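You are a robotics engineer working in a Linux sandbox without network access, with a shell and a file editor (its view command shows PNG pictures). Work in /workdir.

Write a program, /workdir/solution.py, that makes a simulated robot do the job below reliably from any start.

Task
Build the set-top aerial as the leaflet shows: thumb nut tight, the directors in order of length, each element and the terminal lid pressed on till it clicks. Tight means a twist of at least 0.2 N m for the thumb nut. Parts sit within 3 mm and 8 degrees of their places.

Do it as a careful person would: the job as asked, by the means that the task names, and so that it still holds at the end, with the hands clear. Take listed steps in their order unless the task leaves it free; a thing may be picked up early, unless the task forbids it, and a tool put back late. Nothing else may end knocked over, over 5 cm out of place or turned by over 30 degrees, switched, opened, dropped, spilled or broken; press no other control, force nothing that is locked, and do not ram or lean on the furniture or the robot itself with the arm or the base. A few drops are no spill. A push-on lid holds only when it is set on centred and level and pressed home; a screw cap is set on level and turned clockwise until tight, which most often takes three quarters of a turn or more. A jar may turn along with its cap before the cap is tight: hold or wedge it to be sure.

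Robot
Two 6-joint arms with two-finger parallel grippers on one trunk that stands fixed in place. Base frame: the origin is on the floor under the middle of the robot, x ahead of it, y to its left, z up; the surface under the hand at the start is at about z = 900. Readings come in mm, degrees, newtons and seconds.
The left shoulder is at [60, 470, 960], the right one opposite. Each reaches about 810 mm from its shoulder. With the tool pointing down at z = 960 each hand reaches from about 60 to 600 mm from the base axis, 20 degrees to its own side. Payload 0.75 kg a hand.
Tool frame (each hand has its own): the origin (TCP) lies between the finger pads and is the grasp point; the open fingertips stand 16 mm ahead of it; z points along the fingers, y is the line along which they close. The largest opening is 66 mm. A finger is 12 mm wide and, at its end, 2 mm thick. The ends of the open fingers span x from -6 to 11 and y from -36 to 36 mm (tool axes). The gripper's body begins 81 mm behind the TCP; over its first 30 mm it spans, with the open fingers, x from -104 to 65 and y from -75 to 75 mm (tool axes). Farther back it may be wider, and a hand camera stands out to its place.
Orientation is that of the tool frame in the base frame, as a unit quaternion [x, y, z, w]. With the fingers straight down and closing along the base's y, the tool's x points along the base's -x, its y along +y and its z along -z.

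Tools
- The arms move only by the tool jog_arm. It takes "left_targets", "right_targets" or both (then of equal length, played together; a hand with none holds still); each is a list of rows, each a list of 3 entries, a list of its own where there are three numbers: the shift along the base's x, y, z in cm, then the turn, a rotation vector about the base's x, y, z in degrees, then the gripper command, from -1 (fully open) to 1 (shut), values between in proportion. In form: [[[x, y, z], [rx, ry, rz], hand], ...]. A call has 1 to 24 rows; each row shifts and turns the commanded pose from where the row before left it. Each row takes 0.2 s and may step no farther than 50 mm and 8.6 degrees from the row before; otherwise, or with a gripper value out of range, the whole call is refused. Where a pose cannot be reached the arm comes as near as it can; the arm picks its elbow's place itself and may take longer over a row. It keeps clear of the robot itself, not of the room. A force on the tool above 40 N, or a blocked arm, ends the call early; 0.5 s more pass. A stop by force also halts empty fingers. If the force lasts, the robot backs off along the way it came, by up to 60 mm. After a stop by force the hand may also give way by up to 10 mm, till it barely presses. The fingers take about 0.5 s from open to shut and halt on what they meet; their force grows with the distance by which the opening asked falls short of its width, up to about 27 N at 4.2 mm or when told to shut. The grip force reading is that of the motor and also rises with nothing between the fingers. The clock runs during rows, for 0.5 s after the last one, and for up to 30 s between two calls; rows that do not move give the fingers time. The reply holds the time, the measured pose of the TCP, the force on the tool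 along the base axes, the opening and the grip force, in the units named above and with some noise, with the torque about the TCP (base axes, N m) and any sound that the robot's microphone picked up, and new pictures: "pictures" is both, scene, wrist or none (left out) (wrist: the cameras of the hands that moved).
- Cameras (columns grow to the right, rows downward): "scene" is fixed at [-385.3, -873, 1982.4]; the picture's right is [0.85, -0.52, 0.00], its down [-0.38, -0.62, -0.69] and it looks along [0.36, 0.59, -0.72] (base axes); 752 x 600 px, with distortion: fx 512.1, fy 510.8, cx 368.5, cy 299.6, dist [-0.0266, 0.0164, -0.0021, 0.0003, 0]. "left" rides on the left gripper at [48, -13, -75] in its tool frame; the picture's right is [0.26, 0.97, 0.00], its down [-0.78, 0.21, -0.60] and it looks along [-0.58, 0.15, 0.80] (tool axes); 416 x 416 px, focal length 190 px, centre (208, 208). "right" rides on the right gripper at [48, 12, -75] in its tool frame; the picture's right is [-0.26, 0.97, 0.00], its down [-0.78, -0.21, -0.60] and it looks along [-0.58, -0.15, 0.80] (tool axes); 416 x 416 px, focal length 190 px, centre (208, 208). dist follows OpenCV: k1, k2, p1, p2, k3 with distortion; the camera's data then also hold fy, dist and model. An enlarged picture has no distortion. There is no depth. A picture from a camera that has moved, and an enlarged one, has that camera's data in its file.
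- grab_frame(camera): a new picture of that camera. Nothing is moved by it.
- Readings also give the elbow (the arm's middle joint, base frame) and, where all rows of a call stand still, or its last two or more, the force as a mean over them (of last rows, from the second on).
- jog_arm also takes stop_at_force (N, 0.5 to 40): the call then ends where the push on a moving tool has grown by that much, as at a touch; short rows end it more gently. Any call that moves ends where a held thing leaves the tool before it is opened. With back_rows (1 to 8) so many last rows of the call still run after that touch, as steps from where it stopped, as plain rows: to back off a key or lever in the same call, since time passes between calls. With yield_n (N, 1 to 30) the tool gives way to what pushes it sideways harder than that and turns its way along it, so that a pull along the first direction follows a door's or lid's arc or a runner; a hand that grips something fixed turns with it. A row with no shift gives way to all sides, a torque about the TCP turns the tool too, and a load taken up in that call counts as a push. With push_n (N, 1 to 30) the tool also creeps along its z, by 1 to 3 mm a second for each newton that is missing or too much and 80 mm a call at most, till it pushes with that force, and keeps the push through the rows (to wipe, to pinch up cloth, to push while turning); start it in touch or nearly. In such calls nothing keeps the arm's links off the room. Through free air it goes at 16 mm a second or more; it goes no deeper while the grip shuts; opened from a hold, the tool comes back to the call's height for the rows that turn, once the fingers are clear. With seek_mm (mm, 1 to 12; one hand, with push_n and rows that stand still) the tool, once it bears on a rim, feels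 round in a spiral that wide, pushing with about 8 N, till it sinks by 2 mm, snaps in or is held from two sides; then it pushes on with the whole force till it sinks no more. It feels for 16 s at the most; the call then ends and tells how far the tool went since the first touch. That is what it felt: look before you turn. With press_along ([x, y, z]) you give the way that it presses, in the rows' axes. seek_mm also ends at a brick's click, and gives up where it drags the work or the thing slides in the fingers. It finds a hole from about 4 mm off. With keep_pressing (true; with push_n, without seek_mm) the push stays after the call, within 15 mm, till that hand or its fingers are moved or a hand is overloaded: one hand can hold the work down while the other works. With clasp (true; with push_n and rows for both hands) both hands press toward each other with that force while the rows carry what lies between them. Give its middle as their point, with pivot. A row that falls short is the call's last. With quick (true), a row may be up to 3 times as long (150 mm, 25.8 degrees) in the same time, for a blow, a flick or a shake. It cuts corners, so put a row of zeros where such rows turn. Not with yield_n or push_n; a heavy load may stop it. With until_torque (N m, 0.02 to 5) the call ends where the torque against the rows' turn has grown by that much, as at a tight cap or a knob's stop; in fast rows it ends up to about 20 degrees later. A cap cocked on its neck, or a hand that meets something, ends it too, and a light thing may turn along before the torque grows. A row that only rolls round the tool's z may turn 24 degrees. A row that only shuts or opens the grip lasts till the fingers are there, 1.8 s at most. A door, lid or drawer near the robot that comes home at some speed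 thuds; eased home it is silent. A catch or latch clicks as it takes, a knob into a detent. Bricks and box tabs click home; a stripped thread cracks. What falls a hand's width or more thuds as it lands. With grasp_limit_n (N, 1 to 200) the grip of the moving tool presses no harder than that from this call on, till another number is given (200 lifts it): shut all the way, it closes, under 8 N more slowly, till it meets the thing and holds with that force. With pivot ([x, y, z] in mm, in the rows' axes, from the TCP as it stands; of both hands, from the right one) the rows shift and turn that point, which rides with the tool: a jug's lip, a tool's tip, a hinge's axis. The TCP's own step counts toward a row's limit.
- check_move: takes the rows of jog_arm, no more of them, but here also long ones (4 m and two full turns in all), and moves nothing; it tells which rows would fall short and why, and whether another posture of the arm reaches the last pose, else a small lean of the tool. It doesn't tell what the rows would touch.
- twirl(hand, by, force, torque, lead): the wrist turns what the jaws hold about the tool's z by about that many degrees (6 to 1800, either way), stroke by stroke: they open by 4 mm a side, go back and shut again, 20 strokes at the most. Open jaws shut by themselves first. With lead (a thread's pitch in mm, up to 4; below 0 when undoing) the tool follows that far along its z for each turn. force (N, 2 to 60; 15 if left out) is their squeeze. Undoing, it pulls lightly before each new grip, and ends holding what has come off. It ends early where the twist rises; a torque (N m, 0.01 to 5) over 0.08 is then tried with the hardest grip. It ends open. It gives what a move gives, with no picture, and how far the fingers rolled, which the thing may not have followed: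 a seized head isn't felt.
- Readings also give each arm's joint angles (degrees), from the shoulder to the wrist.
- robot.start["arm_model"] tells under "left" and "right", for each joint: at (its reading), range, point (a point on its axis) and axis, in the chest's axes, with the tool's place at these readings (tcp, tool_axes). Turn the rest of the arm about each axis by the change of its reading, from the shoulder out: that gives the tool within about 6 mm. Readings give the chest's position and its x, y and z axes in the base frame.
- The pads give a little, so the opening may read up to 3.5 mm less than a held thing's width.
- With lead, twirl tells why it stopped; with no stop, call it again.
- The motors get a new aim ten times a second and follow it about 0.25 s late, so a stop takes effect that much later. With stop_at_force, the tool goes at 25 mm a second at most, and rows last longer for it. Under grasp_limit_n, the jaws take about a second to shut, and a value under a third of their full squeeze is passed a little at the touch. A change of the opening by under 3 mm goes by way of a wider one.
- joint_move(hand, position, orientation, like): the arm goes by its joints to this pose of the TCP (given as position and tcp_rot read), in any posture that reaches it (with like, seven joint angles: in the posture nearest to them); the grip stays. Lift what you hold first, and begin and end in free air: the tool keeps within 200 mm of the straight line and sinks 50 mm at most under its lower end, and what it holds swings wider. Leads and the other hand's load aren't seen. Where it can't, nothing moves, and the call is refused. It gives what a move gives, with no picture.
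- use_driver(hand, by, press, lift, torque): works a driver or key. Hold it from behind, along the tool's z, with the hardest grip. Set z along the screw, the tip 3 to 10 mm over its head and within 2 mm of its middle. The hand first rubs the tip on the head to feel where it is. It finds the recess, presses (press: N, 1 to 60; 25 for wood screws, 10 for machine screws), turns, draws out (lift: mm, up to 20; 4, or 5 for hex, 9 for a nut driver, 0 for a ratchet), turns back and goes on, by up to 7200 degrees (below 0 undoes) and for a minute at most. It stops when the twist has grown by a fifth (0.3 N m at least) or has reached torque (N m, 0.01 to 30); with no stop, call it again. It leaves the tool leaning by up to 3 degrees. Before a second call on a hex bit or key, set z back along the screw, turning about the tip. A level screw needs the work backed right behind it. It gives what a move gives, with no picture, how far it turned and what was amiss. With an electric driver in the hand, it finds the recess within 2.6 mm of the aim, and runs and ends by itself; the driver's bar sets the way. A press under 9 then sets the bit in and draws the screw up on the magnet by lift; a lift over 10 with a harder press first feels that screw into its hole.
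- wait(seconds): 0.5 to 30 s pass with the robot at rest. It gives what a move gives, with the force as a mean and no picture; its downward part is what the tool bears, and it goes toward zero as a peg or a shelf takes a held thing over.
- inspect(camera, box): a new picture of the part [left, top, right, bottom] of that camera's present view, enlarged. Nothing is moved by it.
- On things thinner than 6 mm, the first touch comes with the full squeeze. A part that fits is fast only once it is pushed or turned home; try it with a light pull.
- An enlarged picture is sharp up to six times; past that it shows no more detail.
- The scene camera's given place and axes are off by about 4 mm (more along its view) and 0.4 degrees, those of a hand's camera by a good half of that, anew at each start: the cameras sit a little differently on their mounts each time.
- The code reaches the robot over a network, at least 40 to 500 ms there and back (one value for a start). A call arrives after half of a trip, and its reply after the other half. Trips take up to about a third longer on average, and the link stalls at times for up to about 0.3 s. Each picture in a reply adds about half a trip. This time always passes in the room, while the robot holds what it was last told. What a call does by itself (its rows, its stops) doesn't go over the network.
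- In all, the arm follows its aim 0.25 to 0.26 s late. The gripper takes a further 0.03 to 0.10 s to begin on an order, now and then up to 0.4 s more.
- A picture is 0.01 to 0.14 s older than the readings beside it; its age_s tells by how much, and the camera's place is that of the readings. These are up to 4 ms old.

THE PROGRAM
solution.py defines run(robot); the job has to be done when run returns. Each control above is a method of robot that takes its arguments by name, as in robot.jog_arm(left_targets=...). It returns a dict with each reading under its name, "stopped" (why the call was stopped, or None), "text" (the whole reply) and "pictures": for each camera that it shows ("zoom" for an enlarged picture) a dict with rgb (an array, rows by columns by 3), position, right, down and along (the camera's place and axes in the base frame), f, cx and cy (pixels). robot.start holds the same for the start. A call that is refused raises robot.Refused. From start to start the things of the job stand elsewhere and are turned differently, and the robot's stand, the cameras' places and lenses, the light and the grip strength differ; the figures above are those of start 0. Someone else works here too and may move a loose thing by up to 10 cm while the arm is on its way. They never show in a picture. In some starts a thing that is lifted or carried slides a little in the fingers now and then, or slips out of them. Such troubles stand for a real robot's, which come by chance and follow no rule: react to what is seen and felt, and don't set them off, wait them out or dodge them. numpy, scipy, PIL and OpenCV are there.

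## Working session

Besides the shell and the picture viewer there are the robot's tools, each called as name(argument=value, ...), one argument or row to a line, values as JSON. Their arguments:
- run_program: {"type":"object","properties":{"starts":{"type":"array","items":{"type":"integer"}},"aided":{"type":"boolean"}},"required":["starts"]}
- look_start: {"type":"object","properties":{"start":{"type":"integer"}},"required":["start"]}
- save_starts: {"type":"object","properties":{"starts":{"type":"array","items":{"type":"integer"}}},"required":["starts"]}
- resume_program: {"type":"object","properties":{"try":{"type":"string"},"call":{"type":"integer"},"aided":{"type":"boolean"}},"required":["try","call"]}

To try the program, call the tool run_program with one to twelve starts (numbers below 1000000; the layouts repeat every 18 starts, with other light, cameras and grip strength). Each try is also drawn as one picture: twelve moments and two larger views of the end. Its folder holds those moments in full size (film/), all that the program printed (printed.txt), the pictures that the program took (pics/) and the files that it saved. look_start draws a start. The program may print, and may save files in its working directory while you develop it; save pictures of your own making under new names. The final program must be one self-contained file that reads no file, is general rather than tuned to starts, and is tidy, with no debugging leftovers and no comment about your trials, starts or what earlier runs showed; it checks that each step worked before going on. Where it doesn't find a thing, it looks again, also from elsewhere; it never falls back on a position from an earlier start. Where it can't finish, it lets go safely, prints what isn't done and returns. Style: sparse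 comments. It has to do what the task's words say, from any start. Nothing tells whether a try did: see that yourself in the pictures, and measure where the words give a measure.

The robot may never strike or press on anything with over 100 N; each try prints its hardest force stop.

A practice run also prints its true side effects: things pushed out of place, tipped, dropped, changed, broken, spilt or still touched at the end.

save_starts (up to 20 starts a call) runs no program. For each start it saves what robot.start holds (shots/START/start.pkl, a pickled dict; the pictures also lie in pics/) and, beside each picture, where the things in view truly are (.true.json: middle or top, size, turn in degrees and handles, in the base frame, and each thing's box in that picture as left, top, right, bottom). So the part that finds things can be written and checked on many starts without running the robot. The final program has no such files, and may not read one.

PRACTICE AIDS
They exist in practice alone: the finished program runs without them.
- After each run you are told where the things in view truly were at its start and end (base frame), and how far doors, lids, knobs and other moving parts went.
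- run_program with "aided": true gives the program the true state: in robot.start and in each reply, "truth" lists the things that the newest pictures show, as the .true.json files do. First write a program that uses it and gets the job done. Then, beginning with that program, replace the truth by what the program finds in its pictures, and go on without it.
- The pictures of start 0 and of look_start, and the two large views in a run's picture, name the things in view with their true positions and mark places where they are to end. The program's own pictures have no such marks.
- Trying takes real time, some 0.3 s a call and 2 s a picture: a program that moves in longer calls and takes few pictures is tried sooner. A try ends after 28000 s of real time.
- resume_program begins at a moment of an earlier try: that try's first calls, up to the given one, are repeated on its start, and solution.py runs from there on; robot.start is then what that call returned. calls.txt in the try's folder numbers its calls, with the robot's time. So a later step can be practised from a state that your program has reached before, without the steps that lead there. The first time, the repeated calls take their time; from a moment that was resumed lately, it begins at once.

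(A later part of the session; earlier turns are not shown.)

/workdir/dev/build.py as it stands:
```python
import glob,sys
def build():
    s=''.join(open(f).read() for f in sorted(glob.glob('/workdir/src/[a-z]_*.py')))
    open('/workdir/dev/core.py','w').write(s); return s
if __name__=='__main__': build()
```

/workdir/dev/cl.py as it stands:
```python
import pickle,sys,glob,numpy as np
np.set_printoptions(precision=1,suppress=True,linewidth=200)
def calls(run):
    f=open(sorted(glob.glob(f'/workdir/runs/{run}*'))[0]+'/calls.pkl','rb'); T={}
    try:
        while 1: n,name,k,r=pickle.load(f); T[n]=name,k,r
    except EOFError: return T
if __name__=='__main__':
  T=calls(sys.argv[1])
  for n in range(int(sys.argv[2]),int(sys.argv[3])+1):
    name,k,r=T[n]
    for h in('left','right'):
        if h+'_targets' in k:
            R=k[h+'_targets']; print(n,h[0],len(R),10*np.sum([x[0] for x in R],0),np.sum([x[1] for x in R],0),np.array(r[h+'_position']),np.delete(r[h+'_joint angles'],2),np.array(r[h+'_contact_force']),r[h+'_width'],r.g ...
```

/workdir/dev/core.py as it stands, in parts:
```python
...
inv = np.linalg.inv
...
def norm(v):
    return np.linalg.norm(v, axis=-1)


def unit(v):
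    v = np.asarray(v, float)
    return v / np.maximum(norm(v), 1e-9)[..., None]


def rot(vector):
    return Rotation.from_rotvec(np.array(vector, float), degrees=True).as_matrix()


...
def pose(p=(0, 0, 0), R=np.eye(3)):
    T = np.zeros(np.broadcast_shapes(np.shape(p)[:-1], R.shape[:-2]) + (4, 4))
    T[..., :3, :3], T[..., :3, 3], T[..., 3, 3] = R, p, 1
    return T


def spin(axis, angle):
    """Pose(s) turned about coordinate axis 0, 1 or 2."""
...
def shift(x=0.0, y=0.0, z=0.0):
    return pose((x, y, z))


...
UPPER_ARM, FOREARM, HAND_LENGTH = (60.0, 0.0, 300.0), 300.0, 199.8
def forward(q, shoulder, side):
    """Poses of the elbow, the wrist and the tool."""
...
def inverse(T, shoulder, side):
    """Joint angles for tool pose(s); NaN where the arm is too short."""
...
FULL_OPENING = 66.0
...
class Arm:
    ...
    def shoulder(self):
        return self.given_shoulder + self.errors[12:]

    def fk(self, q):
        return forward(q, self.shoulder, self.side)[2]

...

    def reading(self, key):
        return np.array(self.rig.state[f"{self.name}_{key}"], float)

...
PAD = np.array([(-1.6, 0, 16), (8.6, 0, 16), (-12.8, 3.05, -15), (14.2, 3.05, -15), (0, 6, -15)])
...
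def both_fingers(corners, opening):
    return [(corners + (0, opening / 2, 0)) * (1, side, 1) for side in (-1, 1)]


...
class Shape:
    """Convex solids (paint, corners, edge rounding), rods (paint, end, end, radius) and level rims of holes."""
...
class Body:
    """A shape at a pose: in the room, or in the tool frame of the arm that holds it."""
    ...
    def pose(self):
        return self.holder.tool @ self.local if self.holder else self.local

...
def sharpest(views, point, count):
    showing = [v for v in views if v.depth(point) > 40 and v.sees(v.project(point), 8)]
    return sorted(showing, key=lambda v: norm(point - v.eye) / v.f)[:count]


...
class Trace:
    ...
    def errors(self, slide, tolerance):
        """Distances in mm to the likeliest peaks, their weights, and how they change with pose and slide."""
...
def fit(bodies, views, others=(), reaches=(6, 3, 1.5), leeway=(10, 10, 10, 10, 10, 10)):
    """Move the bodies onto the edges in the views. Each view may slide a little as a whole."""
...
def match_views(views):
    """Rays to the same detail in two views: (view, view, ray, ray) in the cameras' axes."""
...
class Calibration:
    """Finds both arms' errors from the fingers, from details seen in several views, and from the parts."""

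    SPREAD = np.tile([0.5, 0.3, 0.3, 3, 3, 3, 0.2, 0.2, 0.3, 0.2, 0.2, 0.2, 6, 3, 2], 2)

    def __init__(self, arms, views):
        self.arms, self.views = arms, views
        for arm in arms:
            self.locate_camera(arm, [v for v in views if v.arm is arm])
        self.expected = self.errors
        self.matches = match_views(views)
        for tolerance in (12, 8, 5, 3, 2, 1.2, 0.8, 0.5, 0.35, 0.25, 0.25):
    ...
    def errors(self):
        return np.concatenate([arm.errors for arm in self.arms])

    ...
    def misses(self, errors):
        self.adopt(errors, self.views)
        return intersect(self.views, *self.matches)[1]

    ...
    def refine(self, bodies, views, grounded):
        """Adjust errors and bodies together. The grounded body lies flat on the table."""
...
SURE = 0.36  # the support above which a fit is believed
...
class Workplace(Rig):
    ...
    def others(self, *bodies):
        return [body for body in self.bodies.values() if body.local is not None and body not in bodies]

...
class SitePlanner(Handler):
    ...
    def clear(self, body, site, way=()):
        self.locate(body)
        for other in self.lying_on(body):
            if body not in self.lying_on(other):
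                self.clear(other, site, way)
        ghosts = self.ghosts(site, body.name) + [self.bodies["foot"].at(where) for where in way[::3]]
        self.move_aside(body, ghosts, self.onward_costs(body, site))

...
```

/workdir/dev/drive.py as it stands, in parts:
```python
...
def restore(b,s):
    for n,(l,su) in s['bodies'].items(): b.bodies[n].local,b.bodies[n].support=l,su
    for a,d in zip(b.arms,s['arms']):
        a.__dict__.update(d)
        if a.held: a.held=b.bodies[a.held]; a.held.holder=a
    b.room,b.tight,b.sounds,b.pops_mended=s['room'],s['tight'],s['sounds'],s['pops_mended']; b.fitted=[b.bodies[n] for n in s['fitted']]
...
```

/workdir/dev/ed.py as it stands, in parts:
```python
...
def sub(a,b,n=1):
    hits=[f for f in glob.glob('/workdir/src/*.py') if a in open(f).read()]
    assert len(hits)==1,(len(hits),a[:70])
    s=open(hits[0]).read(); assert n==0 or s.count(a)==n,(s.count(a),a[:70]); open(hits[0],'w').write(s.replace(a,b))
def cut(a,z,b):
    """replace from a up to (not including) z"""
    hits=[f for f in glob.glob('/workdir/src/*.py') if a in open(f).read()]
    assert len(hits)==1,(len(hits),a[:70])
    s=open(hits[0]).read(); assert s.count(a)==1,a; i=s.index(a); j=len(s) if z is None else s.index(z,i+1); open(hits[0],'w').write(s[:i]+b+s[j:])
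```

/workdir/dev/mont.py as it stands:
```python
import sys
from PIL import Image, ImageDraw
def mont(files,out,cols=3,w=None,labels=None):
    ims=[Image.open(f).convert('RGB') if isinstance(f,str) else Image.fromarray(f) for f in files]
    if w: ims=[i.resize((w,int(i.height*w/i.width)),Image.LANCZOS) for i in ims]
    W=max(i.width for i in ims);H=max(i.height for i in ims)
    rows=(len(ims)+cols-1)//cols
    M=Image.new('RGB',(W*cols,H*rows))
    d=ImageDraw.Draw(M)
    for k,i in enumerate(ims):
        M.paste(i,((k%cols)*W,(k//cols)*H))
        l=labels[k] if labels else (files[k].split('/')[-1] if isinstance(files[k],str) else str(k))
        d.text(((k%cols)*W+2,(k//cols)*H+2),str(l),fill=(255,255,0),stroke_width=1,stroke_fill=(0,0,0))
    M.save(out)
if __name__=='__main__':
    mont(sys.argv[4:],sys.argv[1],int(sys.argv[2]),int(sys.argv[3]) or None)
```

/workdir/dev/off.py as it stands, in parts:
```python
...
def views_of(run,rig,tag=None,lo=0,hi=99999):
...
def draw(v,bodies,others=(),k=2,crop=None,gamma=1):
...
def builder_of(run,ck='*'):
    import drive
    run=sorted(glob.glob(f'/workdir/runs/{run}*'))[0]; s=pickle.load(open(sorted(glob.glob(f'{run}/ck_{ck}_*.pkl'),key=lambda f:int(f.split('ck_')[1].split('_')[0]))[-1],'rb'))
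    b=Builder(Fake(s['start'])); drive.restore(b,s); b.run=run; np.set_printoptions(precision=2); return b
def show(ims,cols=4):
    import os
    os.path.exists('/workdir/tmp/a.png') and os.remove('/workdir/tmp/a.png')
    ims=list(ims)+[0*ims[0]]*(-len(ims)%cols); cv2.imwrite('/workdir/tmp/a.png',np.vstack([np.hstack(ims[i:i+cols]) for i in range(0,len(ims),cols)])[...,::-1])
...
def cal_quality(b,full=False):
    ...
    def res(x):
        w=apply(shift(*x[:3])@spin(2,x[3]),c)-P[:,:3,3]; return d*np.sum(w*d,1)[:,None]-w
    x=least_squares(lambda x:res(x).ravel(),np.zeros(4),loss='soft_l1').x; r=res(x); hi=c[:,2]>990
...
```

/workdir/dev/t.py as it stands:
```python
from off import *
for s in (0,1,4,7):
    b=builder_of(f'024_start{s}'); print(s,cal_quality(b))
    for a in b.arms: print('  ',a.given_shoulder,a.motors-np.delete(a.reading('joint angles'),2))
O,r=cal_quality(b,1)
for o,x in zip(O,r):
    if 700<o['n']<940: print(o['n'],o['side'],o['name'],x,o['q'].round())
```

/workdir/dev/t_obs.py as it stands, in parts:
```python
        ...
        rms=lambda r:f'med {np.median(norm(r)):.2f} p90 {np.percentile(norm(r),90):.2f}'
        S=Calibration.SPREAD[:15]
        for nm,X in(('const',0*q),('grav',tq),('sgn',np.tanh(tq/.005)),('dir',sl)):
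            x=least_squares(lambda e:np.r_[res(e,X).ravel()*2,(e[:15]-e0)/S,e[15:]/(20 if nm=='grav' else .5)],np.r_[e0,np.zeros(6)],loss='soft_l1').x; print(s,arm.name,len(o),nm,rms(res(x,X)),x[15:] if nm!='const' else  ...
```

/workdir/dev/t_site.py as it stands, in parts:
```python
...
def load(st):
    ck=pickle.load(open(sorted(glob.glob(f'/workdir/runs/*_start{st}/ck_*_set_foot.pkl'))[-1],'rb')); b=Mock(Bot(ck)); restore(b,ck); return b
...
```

```bash
cd /workdir/dev; sed -e "s/S=Calibration.SPREAD\[:15\]/S=Calibration.SPREAD[:15].copy(); S[6:9]=3/; s/,('grav',tq),('sgn',np.tanh(tq\/.005)),('dir',sl))/,)/" t_obs.py > t.py; python t.py 0 1 4 7 | grep const
cat > t2.py <<'E'
from off import *
b=builder_of('024_start7'); V=views_of(b.run,b,None,0,45); ims=[]
shape = Shape([("black", corners, 0) for corners in both_fingers(PAD, FULL_OPENING)], step=1.5)
shape.edges = [column[shape.edges[0][:, 2] > PAD[:, 2].min()] for column in shape.edges]
for a in b.arms:
    for v in [v for v in V if v.arm is a][2:5:2]:
        v.clear[:]=True; ims.append(draw(v,[Body('pads',shape,np.eye(4),a)],k=2,gamma=.6)[330:660])
show(ims,2)
E
python t2.py
```

```text
0 left 106 const med 0.47 p90 0.95 [-0.23  0.16 -0.11 -0.    0.1   0.07  0.47 -0.36 -0.09 -0.08 -0.08 -0.   -2.57 -0.87 -1.19]
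0 right 111 const med 0.48 p90 0.99 [ 0.21 -0.07  0.03 -0.03 -0.05 -0.01 -0.28 -0.    0.    0.03  0.09 -0.    0.68  0.83 -2.53]
1 left 63 const med 0.43 p90 1.09 [-0.28  0.23 -0.01 -0.06  0.   -0.17 -0.52  1.07  0.87  0.21  0.07  0.   -1.15 -1.32  1.55]
1 right 50 const med 0.33 p90 0.92 [ 0.2  -0.07  0.13 -0.01 -0.06  0.01  0.43 -0.19  0.79 -0.07 -0.08  0.    3.61  0.13  0.01]
4 left 62 const med 0.48 p90 1.85 [ 0.14 -0.04 -0.1  -0.03  0.01  0.04  0.09 -0.22  0.06 -0.05  0.02 -0.    6.6   0.33 -2.45]
4 right 43 const med 0.59 p90 0.89 [-0.27  0.09 -0.13 -0.02  0.13 -0.    0.58  0.22  1.53  0.04 -0.11  0.    3.3   0.84 -1.27]
7 left 50 const med 0.46 p90 1.06 [ 0.28  0.1   0.07 -0.    0.04  0.24 -1.26  0.42  0.05  0.06  0.24 -0.    3.53  0.29 -1.36]
7 right 63 const med 0.80 p90 1.60 [-0.42 -0.03  0.11  0.05 -0.02  0.2   0.02  0.23  1.84  0.06 -0.    0.   -4.38 -0.27  1.8 ]
```

View /workdir/tmp/a.png

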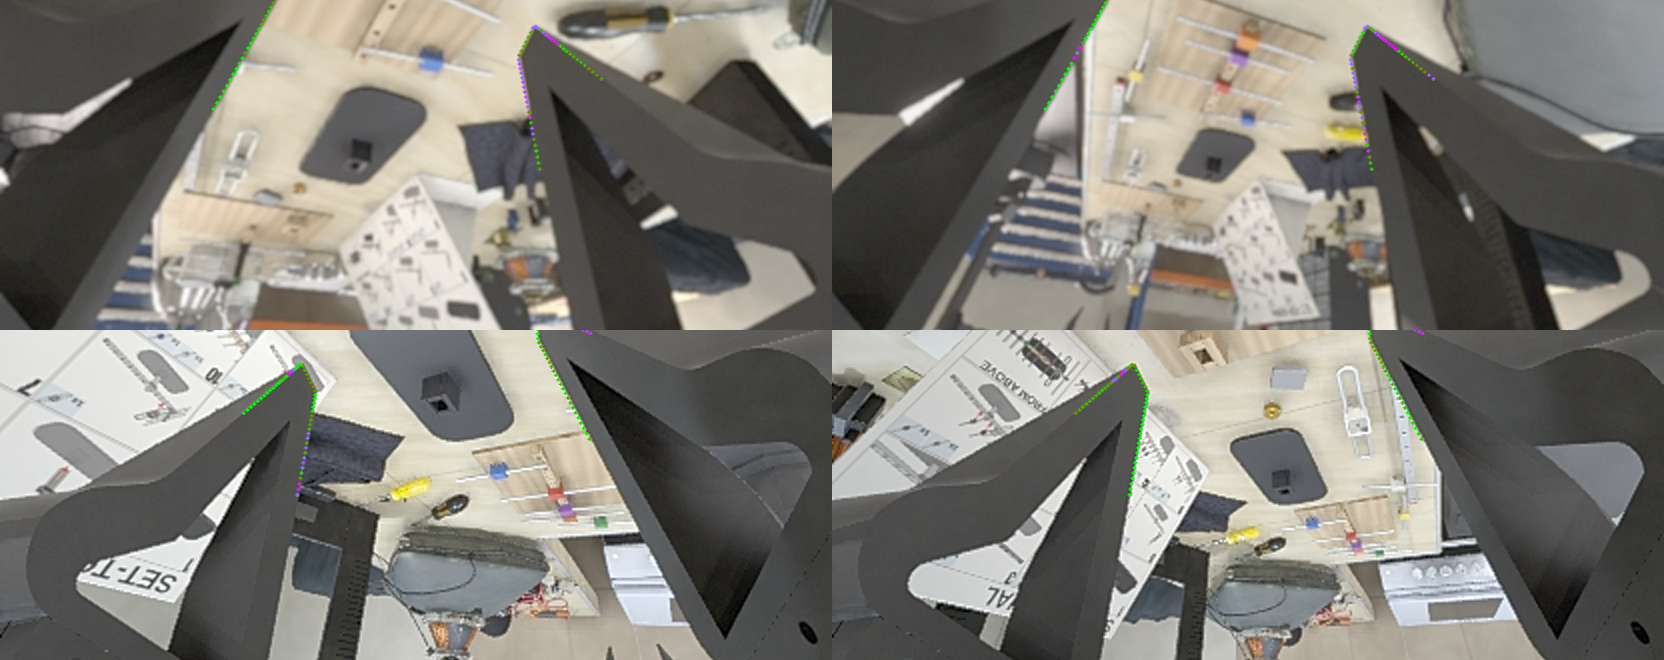

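```bash
cd /workdir/dev; cat > t.py <<'E'
from off import *
np.set_printoptions(precision=2)
for s in (0,1,4,7):
    b=builder_of(f'024_start{s}'); O=pickle.load(open(b.run+'/obs.pkl','rb'))
    for side,arm in enumerate(b.arms):
        o=[x for x in O if x['side']==side]; q=np.array([x['q'] for x in o]); ray=np.array([x['ray'] for x in o]); c=np.array([x['c'] for x in o])
        e0=arm.errors.copy()
        def res(e):
            arm.errors=e[:15]; P=arm.fk(q+e[:6])@arm.mount; 
            P=pose(arm.shoulder)@pose(R=rot((e[17],e[18],0)))@pose(-arm.shoulder)@P
            r=ray/ray[:,2:]; r[:,:2]*=(1+e[15]/100+e[16]/100*norm(r[:,:2])**2)[:,None]
            d=np.einsum('nij,nj->ni',P[:,:3,:3],unit(r)); w=c-P[:,:3,3]
            return -(w-d*np.sum(w*d,1)[:,None])
        rms=lambda r:f'med {np.median(norm(r)):.2f} p90 {np.percentile(norm(r),90):.2f}'
        S=Calibration.SPREAD[:15]
        x=least_squares(lambda e:np.r_[res(e).ravel()*2,(e[:15]-e0)/S,e[15:]/2],np.r_[e0,np.zeros(4)],loss='soft_l1').x; print(s,arm.name,arm.f,arm.centre,len(o),rms(res(x)),x[15:],x[6:9]-e0[6:9],x[12:15])
r=res(x)
for oo,rr in zip(o,r):
    if norm(rr)>1.2: print(oo['n'],oo['name'],rr,oo['q'].round())
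E
python t.py
```

```text
0 left 189.8 [208. 208.] 106 med 0.40 p90 0.86 [ 0.16 -0.21  0.23  0.42] [ 0.29 -0.09  0.15] [-5.57 -0.07  0.74]
0 right 189.8 [208. 208.] 111 med 0.40 p90 0.91 [ 0.02 -0.09  0.06  0.18] [-0.17 -0.17 -0.04] [4.36 0.23 0.52]
1 left 189.8 [208. 208.] 63 med 0.38 p90 1.14 [-0.13 -0.33  0.14 -0.35] [-0.14  0.39  0.03] [-2.28 -0.15  0.56]
1 right 189.8 [208. 208.] 50 med 0.35 p90 0.79 [ 0.09 -0.34  0.09  0.13] [ 0.34 -0.04  0.3 ] [ 4.67 -1.02  0.35]
4 left 189.8 [208. 208.] 62 med 0.47 p90 1.88 [ 0.29 -0.22  0.14  0.26] [ 0.   -0.01  0.07] [12.18  1.06 -0.17]
4 right 189.8 [208. 208.] 43 med 0.47 p90 0.77 [-0.29 -0.33  0.09 -0.42] [0.41 0.03 0.24] [-1.88  0.07  0.24]
7 left 189.8 [208. 208.] 50 med 0.48 p90 1.03 [-0.19  0.12 -0.17  0.17] [-0.6   0.17 -0.16] [9.77 3.27 1.82]
7 right 189.8 [208. 208.] 63 med 0.49 p90 1.23 [-0.4  -0.07 -0.12  0.76] [0.29 0.29 0.59] [-11.21  -3.05   0.34]
212 mast [0.78 1.02 0.72] [ 46.  19.  66.   2.  89. -26.]
229 mast [0.89 0.79 0.64] [ 45.  19.  68.   3.  88. -26.]
297 nut [-0.9  -0.86  0.18] [-13.  -4. 116.  12.  77.  68.]
449 reflector [-1.52  0.48 -0.98] [ 12. -30. 109. -19.  78. -41.]
709 lid [ 1.46 -0.69  0.63] [ 56.  -3.  99. -31.  79. -99.]
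1054 nut [-1.28 -0.3  -0.55] [  43.  -17.   85.    9.   91. -139.]
583 reflector [1.41 1.72 0.75] [ 56.   6.  96.  17.  43. 142.]
```

```bash
cd /workdir/dev; cat > t.py <<'E'
from off import *
np.set_printoptions(precision=2)
D=[]
for s in (0,1,4,7):
    b=builder_of(f'024_start{s}'); O=pickle.load(open(b.run+'/obs.pkl','rb'))
    for side,arm in enumerate(b.arms):
        o=[x for x in O if x['side']==side]; D.append((arm,arm.errors.copy(),np.array([x['q'] for x in o]),np.array([x['ray'] for x in o]),np.array([x['c'] for x in o])))
def fk(arm,q,X):
    E=pose(X[:,:3],rot(X[:,3:])); sd=arm.side
    return pose(arm.shoulder)@E[0]@spin(2,-sd*q[:,0])@E[1]@spin(1,q[:,1])@pose(UPPER_ARM)@E[2]@spin(1,q[:,2])@shift(z=300)@E[3]@spin(2,-sd*q[:,3])@E[4]@spin(1,q[:,4])@E[5]@spin(2,-sd*q[:,5])@shift(z=HAND_LENGTH)@E[6]
def solve(d,idx):
    arm,e0,q,ray,c=d
    def res(e):
        arm.errors=e[:15]; X=np.zeros(42); X[idx]=e[15:]; P=fk(arm,q+e[:6],X.reshape(7,6))@arm.mount
        d=np.einsum('nij,nj->ni',P[:,:3,:3],ray); w=c-P[:,:3,3]
        return -(w-d*np.sum(w*d,1)[:,None])
    r=least_squares(lambda e:np.r_[res(e).ravel()*2.5,(e[:15]-e0)/Calibration.SPREAD[:15],e[15:]/3],np.r_[e0,np.zeros(len(idx))],loss='soft_l1'); return r.cost,r.x[15:]
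idx=[]
for it in range(3):
    base=sum(solve(d,idx)[0] for d in D); R=[]
    for k in range(3,42):
        if k in idx: continue
        r=[solve(d,idx+[k]) for d in D]; R.append((base-sum(x[0] for x in r),k,np.array([x[1][-1] for x in r])))
    R.sort(key=lambda x:-x[0]); print('base',base)
    for g,k,v in R[:4]: print(f'  {g:.0f}',k//6,'xyzXYZ'[k%6],v)
    idx.append(R[0][1])
E
time python t.py
```

```text
base 655.842786305749
  88 0 Y [ 0.3   0.24 -0.4   0.25  0.18 -0.35  0.27  0.63]
  29 0 X [ 0.03  0.12  0.41  0.1  -0.02 -0.21 -0.19  0.17]
  15 5 x [-1.15 -0.06  0.83  0.6  -0.66  1.62 -0.33 -0.8 ]
  13 1 X [ 0.11 -0.01 -0.01  0.06  0.02 -0.2  -0.14  0.08]
base 567.9698247853509
  13 0 X [ 0.25  0.05  0.08  0.06  0.13  0.06 -0.16 -0.14]
  12 3 x [-0.73 -0.43 -0.83  0.82  0.97 -0.11  0.46 -1.01]
  11 2 z [ 0.69 -0.24  0.01 -0.36 -0.52 -0.39 -0.73 -0.7 ]
  11 3 Y [ 0.13  0.08  0.14 -0.14 -0.19 -0.   -0.08  0.2 ]
base 555.3075626790968
  14 3 x [-0.92 -0.51 -0.8   0.78  0.95 -0.08  0.58 -0.85]
  14 2 z [ 0.81 -0.18  0.04 -0.41 -0.53 -0.44 -0.96 -0.62]
  13 3 Y [ 0.17  0.1   0.13 -0.14 -0.18 -0.01 -0.1   0.17]
  12 5 x [-1.    0.53 -0.22  0.66 -0.04  1.13 -0.11  1.14]
real	0m33.261s
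user	0m34.109s
sys	0m0.072s
```

```bash
cd /workdir/dev; grep -n "shoulder\|errors" ../src/*.py mock.py | grep -v g_calib | cut -c1-170; cat ed.py mock.py
```

```text
../src/a_geom.py:103:def forward(q, shoulder, side):
../src/a_geom.py:106:    elbow = pose(shoulder) @ spin(2, -side * q[..., 0]) @ spin(1, q[..., 1]) @ pose(UPPER_ARM)
../src/a_geom.py:112:def inverse(T, shoulder, side):
../src/a_geom.py:114:    w = T[..., :3, 3] - HAND_LENGTH * T[..., :3, 2] - shoulder
../src/b_arm.py:34:        self.given_shoulder = chest + model["point"][1]
../src/b_arm.py:39:        self.errors = np.zeros(15)      # joint offsets, the camera's shift and turn, the shoulder's shift
../src/b_arm.py:47:    def shoulder(self):
../src/b_arm.py:48:        return self.given_shoulder + self.errors[12:]
../src/b_arm.py:51:        return forward(q, self.shoulder, self.side)[2]
../src/b_arm.py:54:        return inverse(T, self.shoulder, self.side)
../src/b_arm.py:62:        return inverse(read, self.given_shoulder, self.side)
../src/b_arm.py:66:        return self.motors + self.errors[:6]
../src/b_arm.py:74:        return pose(self.errors[6:9], rot(self.errors[9:12])) @ self.given_mount
../src/b_arm.py:82:        q = self.ik(T) - self.errors[:6]
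../src/b_arm.py:87:        reach = norm(forward(q, self.shoulder, self.side)[1][:2, 3] - self.shoulder[:2]) / 1000
../src/b_arm.py:89:        return self.fk(q - self.errors[:6] + sag + np.multiply(band, slack))
../src/c_view.py:41:        self.motors[arm] = inverse(camera_pose(picture) @ inv(arm.given_mount), arm.given_shoulder, arm.side)
../src/c_view.py:45:        self.mask_fingers(1.0 if arm.errors.any() else 4.0)
../src/c_view.py:68:        self.tools = {arm: arm.fk(motors + arm.errors[:6]) for arm, motors in self.motors.items()}
../src/f_fit.py:100:    def errors(self, slide, tolerance):
../src/f_fit.py:135:                gap, weight, change = trace.errors(slides[j], reach * share)
../src/i_room.py:28:    elbow, wrist, tool = forward(q, arm.shoulder, arm.side)
../src/l_handle.py:157:        spots = spots[np.min([norm(spots[:, :2, 3] - arm.shoulder[:2]) for arm in self.arms], 0) < 600]
../src/m_site.py:11:    return pose(place) @ fingers_down(heading(place - arm.shoulder) + turn)
mock.py:28:Arm.lead=lambda s,q,slack:s.fk(q-s.errors[:6]); Arm.push=lambda s,*a:None
mock.py:44:        A={a.name:(a,inverse(bot.T[a.name],a.given_shoulder,a.side)+a.errors[:6]) for a in b.arms}
mock.py:46:        m=np.minimum(q-a.errors[:6]-JOINT_LOW,JOINT_HIGH-q+a.errors[:6]).min()
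import glob
def sub(a,b,n=1):
    hits=[f for f in glob.glob('/workdir/src/*.py') if a in open(f).read()]
    assert len(hits)==1,(len(hits),a[:70])
    s=open(hits[0]).read(); assert n==0 or s.count(a)==n,(s.count(a),a[:70]); open(hits[0],'w').write(s.replace(a,b))
def cut(a,z,b):
    """replace from a up to (not including) z"""
    hits=[f for f in glob.glob('/workdir/src/*.py') if a in open(f).read()]
    assert len(hits)==1,(len(hits),a[:70])
    s=open(hits[0]).read(); assert s.count(a)==1,a; i=s.index(a); j=len(s) if z is None else s.index(z,i+1); open(hits[0],'w').write(s[:i]+b+s[j:])
"""kinematic dry run from a survey checkpoint"""
import build; build.build()
from drive import *
import glob
class Bot:
    class Refused(Exception): pass
    def __init__(s,ck):
        s.start={**ck['start'],**{k:v for k,v in ck['last'].items() if k not in('pictures','arm_model')}}; s.n=s.pics=0; s.t=s.start['time']; s.block={'left':0,'right':0}; s.turn=0; s.check=None
        s.T={h:pose(s.start[h+'_position'],Rotation.from_quat(s.start[h+'_tcp_rot']).as_matrix()) for h in s.block}; s.w={h:66 for h in s.block}
    def reply(s,**k):
        r={'stopped':None,'time':s.t,**k}; s.n+=1
        for h in s.T: r.update({h+'_position':s.T[h][:3,3],h+'_tcp_rot':Rotation.from_matrix(s.T[h][:3,:3]).as_quat(),h+'_width':s.w[h],h+'_moment':[0,0,.05]})
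        return r
    def jog_arm(s,**k):
        s.t+=.8+.2*max(len(k.get(h+'_targets',())) for h in s.T)
        for h in s.T:
            for d,t,g in k.get(h+'_targets',()):
                assert norm(d)<5 and norm(t)<8.6 and -1<=g<=1,(d,t,g)
                s.T[h]=nudged(s.T[h],np.r_[np.array(d)*10,t]); o=33*(1-g); s.w[h]=max(o,s.block[h]*(o==0)); s.check(h)
        if 'until_torque' in k: s.turn+=140
        return s.reply(**({'stopped':'torque'} if 'until_torque' in k and s.turn>700 else {}))
class Dummy:
    def __init__(s,arm): s.eye=(arm.tool@arm.mount)[:3,3]
def fakefit(bodies,views,*a,**k):
    for b in bodies: b.support=b.score=.6; b.supports={v:.6 for v in views}
    return bodies[0]
core.fit=fakefit; core.polished=lambda b,v,o:fakefit([b.at(b.local)],v)
Arm.lead=lambda s,q,slack:s.fk(q-s.errors[:6]); Arm.push=lambda s,*a:None
class Mock(Builder):
    def zoom(s,arm,point,radius):
        s.robot.pics+=1; l=apply(inv(arm.tool@arm.mount),point); uv=l[:2]/l[2]*190
        if l[2]<0 or abs(uv).max()>200: s.P('**out of view',uv)
        return Dummy(arm)
    def feel(s,b,v): b.support=.6
    def track(s,b,v): return True
    def close_on(s,arm,b,g,w): s.robot.block[arm.name]=w-.5; s.P('      grasp',arm.name,ps(g),w,'tilt',round(angle((b.pose@g)[:3,2],-EZ))); return super().close_on(arm,b,g,w)
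    def press(s,b,most=0): s.sounds['snap']+=1; return True
    def twist(s,arm): return .4
def main(st):
    ck=pickle.load(open(sorted(glob.glob(f'/workdir/runs/*_start{st}/ck_*_set_foot.pkl'))[-1],'rb')); log=open(f'/workdir/tmp/mock{st}.txt','w')
    P=lambda *a:print(*a,file=log,flush=True)
    bot=Bot(ck); b=Mock(bot); b.P=P; Mock.survey=lambda s:restore(s,ck) or [setattr(a,'command',a.lead(a.q,0)) for a in s.arms] and None
    def check(h):
        A={a.name:(a,inverse(bot.T[a.name],a.given_shoulder,a.side)+a.errors[:6]) for a in b.arms}
        (a,q),(o,p)=A[h],A['left' if h=='right' else 'right']
        m=np.minimum(q-a.errors[:6]-JOINT_LOW,JOINT_HIGH-q+a.errors[:6]).min()
        if not m>-6: P('**limit',h,q)
        balls=arm_balls(a,q,hand_balls(bot.w[h])); g=gaps(balls,arm_balls(o,p,hand_balls(bot.w[o.name]))).min()
        if g<1: P('**arms',round(g,1))
        c=min((b.room.clutter(balls[:,:3])-balls[:,3]).min(),(balls[:,2]-balls[:,3]).min()-TABLE)
        if c<0: P('**room',h,round(c,1))
        for x in b.others():
            L=apply(inv(x.pose if not x.holder else x.holder.fk(A[x.holder.name][1])@x.local),balls[:,:3]); near=norm(np.maximum(np.maximum(x.shape.low-L,L-x.shape.high),0))<balls[:,3]
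            if near.any() and x is not a.held:
                c=(cdist(L[near],x.shape.cloud).min(1)-balls[near,3]).min()
                if c<-1: P('**hit',h,x.name,round(c,1))
    bot.check=check
    instrument(Mock,P,ck=lambda b,l:P(f'== {l} call {bot.n} pics {bot.pics} time {bot.t:.0f} cpu {time.process_time():.0f}') if not l.startswith(('mend','rest')) else 0,names=[n for n in LOGGED if n not in 'survey feel track examine watch lower press twist twist_home line_up close_on locate'.split()])
    sys.stdout,out=log,sys.stdout
    try: b.build(); b.finish(); res='ok'
    except Exception as e: P(traceback.format_exc()); res=repr(e)[:100]
    sys.stdout=out; t=open(log.name).read()
    print(st,res,f'calls {bot.n} pics {bot.pics} time {bot.t:.0f} cpu {time.process_time():.0f} mem {resource.getrusage(0).ru_maxrss>>10}',ps(b.bodies['foot'].local),*[f'{k}:{t.count(k)}' for k in('again:','**')],*[f'{k}:'+','.join(l.split()[2][:3] for l in t.split('\n') if l[:1]=='>' and f' {k} ' in l) for k in('hand_over','move_aside')],flush=True)
if __name__=='__main__': main(int(sys.argv[1]))
```

```bash
cd /workdir/dev; python - <<'E'
from ed import *
sub("def forward(q, shoulder, side):","def forward(q, base, side):")
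sub("elbow = pose(shoulder) @ spin(2,","elbow = base @ spin(2,")
sub("def inverse(T, shoulder, side):","def inverse(T, base, side):")
sub("    w = T[..., :3, 3] - HAND_LENGTH * T[..., :3, 2] - shoulder\n","    T = inv(base) @ T\n    w = T[..., :3, 3] - HAND_LENGTH * T[..., :3, 2]\n")
sub('self.given_shoulder = chest + model["point"][1]','self.shoulder = chest + model["point"][1]')
sub("np.zeros(15)      # joint offsets, the camera's shift and turn, the shoulder's shift","np.zeros(17)      # joint offsets, the camera's shift and turn, the shoulder's shift and tilt")
cut("    def shoulder(self):","    def reading",'''    def base(self):
        return pose(self.shoulder + self.errors[12:15]) @ spin(0, self.errors[15]) @ spin(1, self.errors[16])

    def fk(self, q):
        return forward(q, self.base, self.side)[2]

    def ik(self, T):
        return inverse(T, self.base, self.side)

''')
sub("inverse(read, self.given_shoulder, self.side)","inverse(read, pose(self.shoulder), self.side)")
sub("reach = norm(forward(q, self.shoulder, self.side)[1][:2, 3] - self.shoulder[:2]) / 1000","reach = norm(forward(q, np.eye(4), self.side)[1][:2, 3]) / 1000")
sub("return self.fk(q - self.errors[:6] + sag + np.multiply(band, slack))","return forward(q - self.errors[:6] + sag + np.multiply(band, slack), pose(self.shoulder), self.side)[2]")
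sub("arm.given_shoulder, arm.side)","pose(arm.shoulder), arm.side)")
sub("forward(q, arm.shoulder, arm.side)","forward(q, arm.base, arm.side)")
sub("0.2, 0.2, 0.3, 0.2, 0.2, 0.2, 6, 3, 2], 2)","0.2, 0.2, 0.3, 0.2, 0.2, 0.2, 7, 2, 0.8, 0.15, 0.4], 2)")
E
sed -i 's/a.given_shoulder/pose(a.shoulder)/' mock.py
sed -i 's/        a.__dict__.update(d)/        a.__dict__.update(d); a.errors=np.r_[a.errors,0,0][:17]/' drive.py
cat > t_cal.py <<'E'
from off import *
for s in sys.argv[1:]:
    b=builder_of(f'024_start{s}',ck='[45]?'); print(s,'old',cal_quality(b)); N=[x for x in b.others() if x.support>SURE]
    for a in b.arms: a.errors=np.zeros(17)
    V=[v for v in views_of(b.run,b,None,0,60) if v.f<191][:26]
    c=Calibration(b.arms,V); print('  sift',len(c.matches[0]),cal_quality(b))
    for x in N: fit([x],sharpest(V,x.middle,9),b.others(x),(8,4,2))
    c.refine(N,V,b.bodies['foot']); print('  ref ',cal_quality(b),[a.errors[12:] for a in b.arms])
    pickle.dump(c.errors,open(b.run+'/newcal.pkl','wb'))
E
python t_cal.py 0 1 > ../tmp/o1 & (sleep 1; python t_cal.py 4 7); wait; cat ../tmp/o1
```

```text
4 old med 0.76 p90 1.67 gauge [-5.63 -0.84  1.77  0.22] hi L [-0.29  0.17 -0.15] R [0.66 0.13 0.34]
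  sift 3041 med 1.22 p90 2.29 gauge [-5.65 -0.4   0.03  0.16] hi L [-0.21  0.54 -1.22] R [0.61 0.47 0.43]
  ref  med 0.72 p90 1.71 gauge [-5.81 -0.86  1.96  0.16] hi L [-0.66  0.13  0.2 ] R [ 0.01  0.06 -0.25] [array([ 5.48,  0.96,  0.2 , -0.13, -0.19]), array([-5.57, -0.93,  0.05,  0.1 , -0.5 ])]
7 old med 1.57 p90 3.18 gauge [ 0.17 -2.01  1.69  0.4 ] hi L [-1.5  -0.85  0.8 ] R [ 0.05  0.26 -0.4 ]
  sift 2870 med 3.71 p90 6.24 gauge [-0.33 -2.63  4.95  0.51] hi L [-5.24 -1.59  0.08] R [1.46 1.29 0.38]
  ref  med 1.91 p90 3.71 gauge [ 0.11 -2.27  2.01  0.4 ] hi L [-3.21 -1.04  0.41] R [0.83 0.75 0.14] [array([ 6.26,  2.43,  0.35, -0.09, -0.29]), array([-7.32, -2.4 , -0.63, -0.11,  0.43])]
0 old med 0.72 p90 1.27 gauge [ 0.85  0.21  1.55 -0.21] hi L [-0.14  0.19  0.08] R [-0.1  -0.09  0.17]
  sift 3833 med 0.62 p90 1.41 gauge [ 0.69  0.01  0.71 -0.19] hi L [-0.21  0.01  0.22] R [-0.13  0.21  0.09]
  ref  med 0.72 p90 1.28 gauge [ 0.66  0.36  1.67 -0.21] hi L [-0.26  0.09  0.18] R [-0.28  0.01  0.14] [array([-3.95,  0.38, -0.06,  0.04, -0.17]), array([ 3.65, -0.38,  0.08,  0.02, -0.27])]
1 old med 0.79 p90 1.36 gauge [-1.54  0.24  0.98 -0.22] hi L [0.4  0.03 0.11] R [-0.52  0.18 -0.25]
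  sift 2691 med 0.73 p90 1.33 gauge [-1.28  0.57  0.51 -0.23] hi L [ 0.39 -0.1   0.15] R [-0.19  0.25 -0.17]
  ref  med 0.50 p90 1.34 gauge [-1.6   0.37  0.39 -0.21] hi L [-0.03  0.06  0.03] R [-0.23  0.27 -0.01] [array([-1.54,  1.12, -0.05, -0.02, -0.35]), array([ 0.87, -1.12, -0.11,  0.04,  0.09])]
```

```bash
cd /workdir/dev; cat >> off.py <<'E'
def ref_errors(b):
    O=pickle.load(open(b.run+'/obs.pkl','rb')); out=[]
    for side,arm in enumerate(b.arms):
        o=[x for x in O if x['side']==side]; q=np.array([x['q'] for x in o]); ray=np.array([x['ray'] for x in o]); c=np.array([x['c'] for x in o]); e0=arm.errors.copy(); e1=e0.copy(); e1[:6]=e1[9:]=0
        def res(e):
            arm.errors=e; P=arm.fk(q+e[:6])@arm.mount; d=np.einsum('nij,nj->ni',P[:,:3,:3],ray); w=c-P[:,:3,3]
            return np.r_[2.5*(w-d*np.sum(w*d,1)[:,None]).ravel(),(e-e1)/Calibration.SPREAD[:17]]
        out.append(least_squares(res,e0,loss='soft_l1').x); arm.errors=e0
    return np.concatenate(out)
E
sed -i 's/w=apply(shift(\*x\[:3\])@spin(2,x\[3\]),c)-P/w=apply(shift(400,0,900)@pose(x[:3],rot(x[3:]))@shift(-400,0,-900),c)-P/; s/x=least_squares(lambda x:res(x).ravel(),np.zeros(4),loss=.soft_l1.).x; r=res(x)/x=least_squares(lambda x:res(x).ravel(),np.zeros(6),loss="soft_l1").x; r=res(x)/' off.py
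cat > t.py <<'E'
from off import *
for s in (7,4,0):
    b=builder_of(f'024_start{s}',ck='[45]?'); ref=ref_errors(b)
    for a in b.arms: a.errors=np.zeros(17)
    V=[v for v in views_of(b.run,b,None,0,60) if v.f<191][:26]
    c=Calibration(b.arms,V); got=c.errors; print((got-ref).reshape(2,-1)); c.matches=match_views(V); side=np.array([v.arm.side for v in V]); kind=side[c.matches[0]]+side[c.matches[1]]
    for nm,e in(('got',got),('ref',ref)):
        m=c.misses(e); print(s,nm,[(int((abs(m[kind==k])<.5).sum()),int((abs(m[kind==k])<2).sum()),round(np.median(abs(m[(kind==k)&(abs(m)<2)])),3)) for k in(2,0,-2)],cal_quality(b))
E
python t.py
```

```text
[[-0.02 -0.23 -0.05 -0.06  0.09 -0.02  0.74 -0.43  0.13 -0.   -0.14  0.01 -3.59 -3.22 -0.71  0.05 -0.43]
 [ 0.35  0.22 -0.17 -0.07  0.09 -0.14 -0.15 -0.47 -1.48 -0.06 -0.    0.    5.03  3.11 -0.54  0.08 -0.34]]
7 got [(822, 1046, np.float64(0.215)), (136, 275, np.float64(0.539)), (1006, 1216, np.float64(0.137))] med 3.46 p90 5.75 gauge [ 0.52  0.59  5.89 -0.11 -1.61  0.5 ] hi L [-2.45 -1.15  0.2 ] R [4.15 1.18 0.6 ]
7 ref [(787, 1047, np.float64(0.27)), (181, 282, np.float64(0.34)), (969, 1216, np.float64(0.217))] med 0.46 p90 1.11 gauge [ 0.02  0.02 -0.01 -0.   -0.01 -0.  ] hi L [ 0.02 -0.03  0.  ] R [0.1  0.17 0.02]
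[[-0.08  0.24  0.05 -0.07 -0.07 -0.03 -0.29  0.03  0.15  0.01 -0.13  0.01 -7.05 -1.58  0.07 -0.07 -0.11]
 [ 0.22 -0.17  0.19  0.03 -0.11 -0.   -0.49 -0.04 -0.94  0.01  0.03  0.01 -3.18  0.36  0.21  0.1   0.29]]
4 got [(459, 656, np.float64(0.278)), (243, 346, np.float64(0.253)), (1382, 1644, np.float64(0.145))] med 1.13 p90 2.45 gauge [-5.6   0.85  0.18  0.18 -0.15  0.2 ] hi L [-0.16  0.41 -0.85] R [0.79 0.71 0.69]
4 ref [(448, 656, np.float64(0.336)), (225, 330, np.float64(0.254)), (1384, 1646, np.float64(0.159))] med 0.49 p90 1.46 gauge [ 0.02 -0.03  0.04  0.    0.01 -0.01] hi L [ 0.04 -0.04  0.28] R [ 0.02  0.08 -0.02]
[[ 0.16  0.19 -0.03 -0.   -0.03 -0.07 -0.52  0.26 -0.09  0.01  0.04  0.    1.7   0.09 -0.52 -0.19 -0.28]
 [-0.18  0.05 -0.05  0.04  0.06  0.08  0.1   0.2   0.    0.01 -0.05 -0.   -0.46 -0.22 -0.42 -0.1  -0.27]]
0 got [(600, 806, np.float64(0.237)), (298, 422, np.float64(0.198)), (1923, 2194, np.float64(0.12))] med 0.60 p90 1.19 gauge [ 0.93 -1.39  0.66 -0.1  -0.2  -0.18] hi L [-0.06  0.03  0.15] R [ 0.05  0.06 -0.07]
0 ref [(593, 807, np.float64(0.249)), (299, 413, np.float64(0.235)), (1900, 2198, np.float64(0.153))] med 0.43 p90 0.89 gauge [ 0.01  0.   -0.01  0.   -0.01  0.  ] hi L [ 0.    0.11 -0.  ] R [ 0.03  0.04 -0.03]
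```

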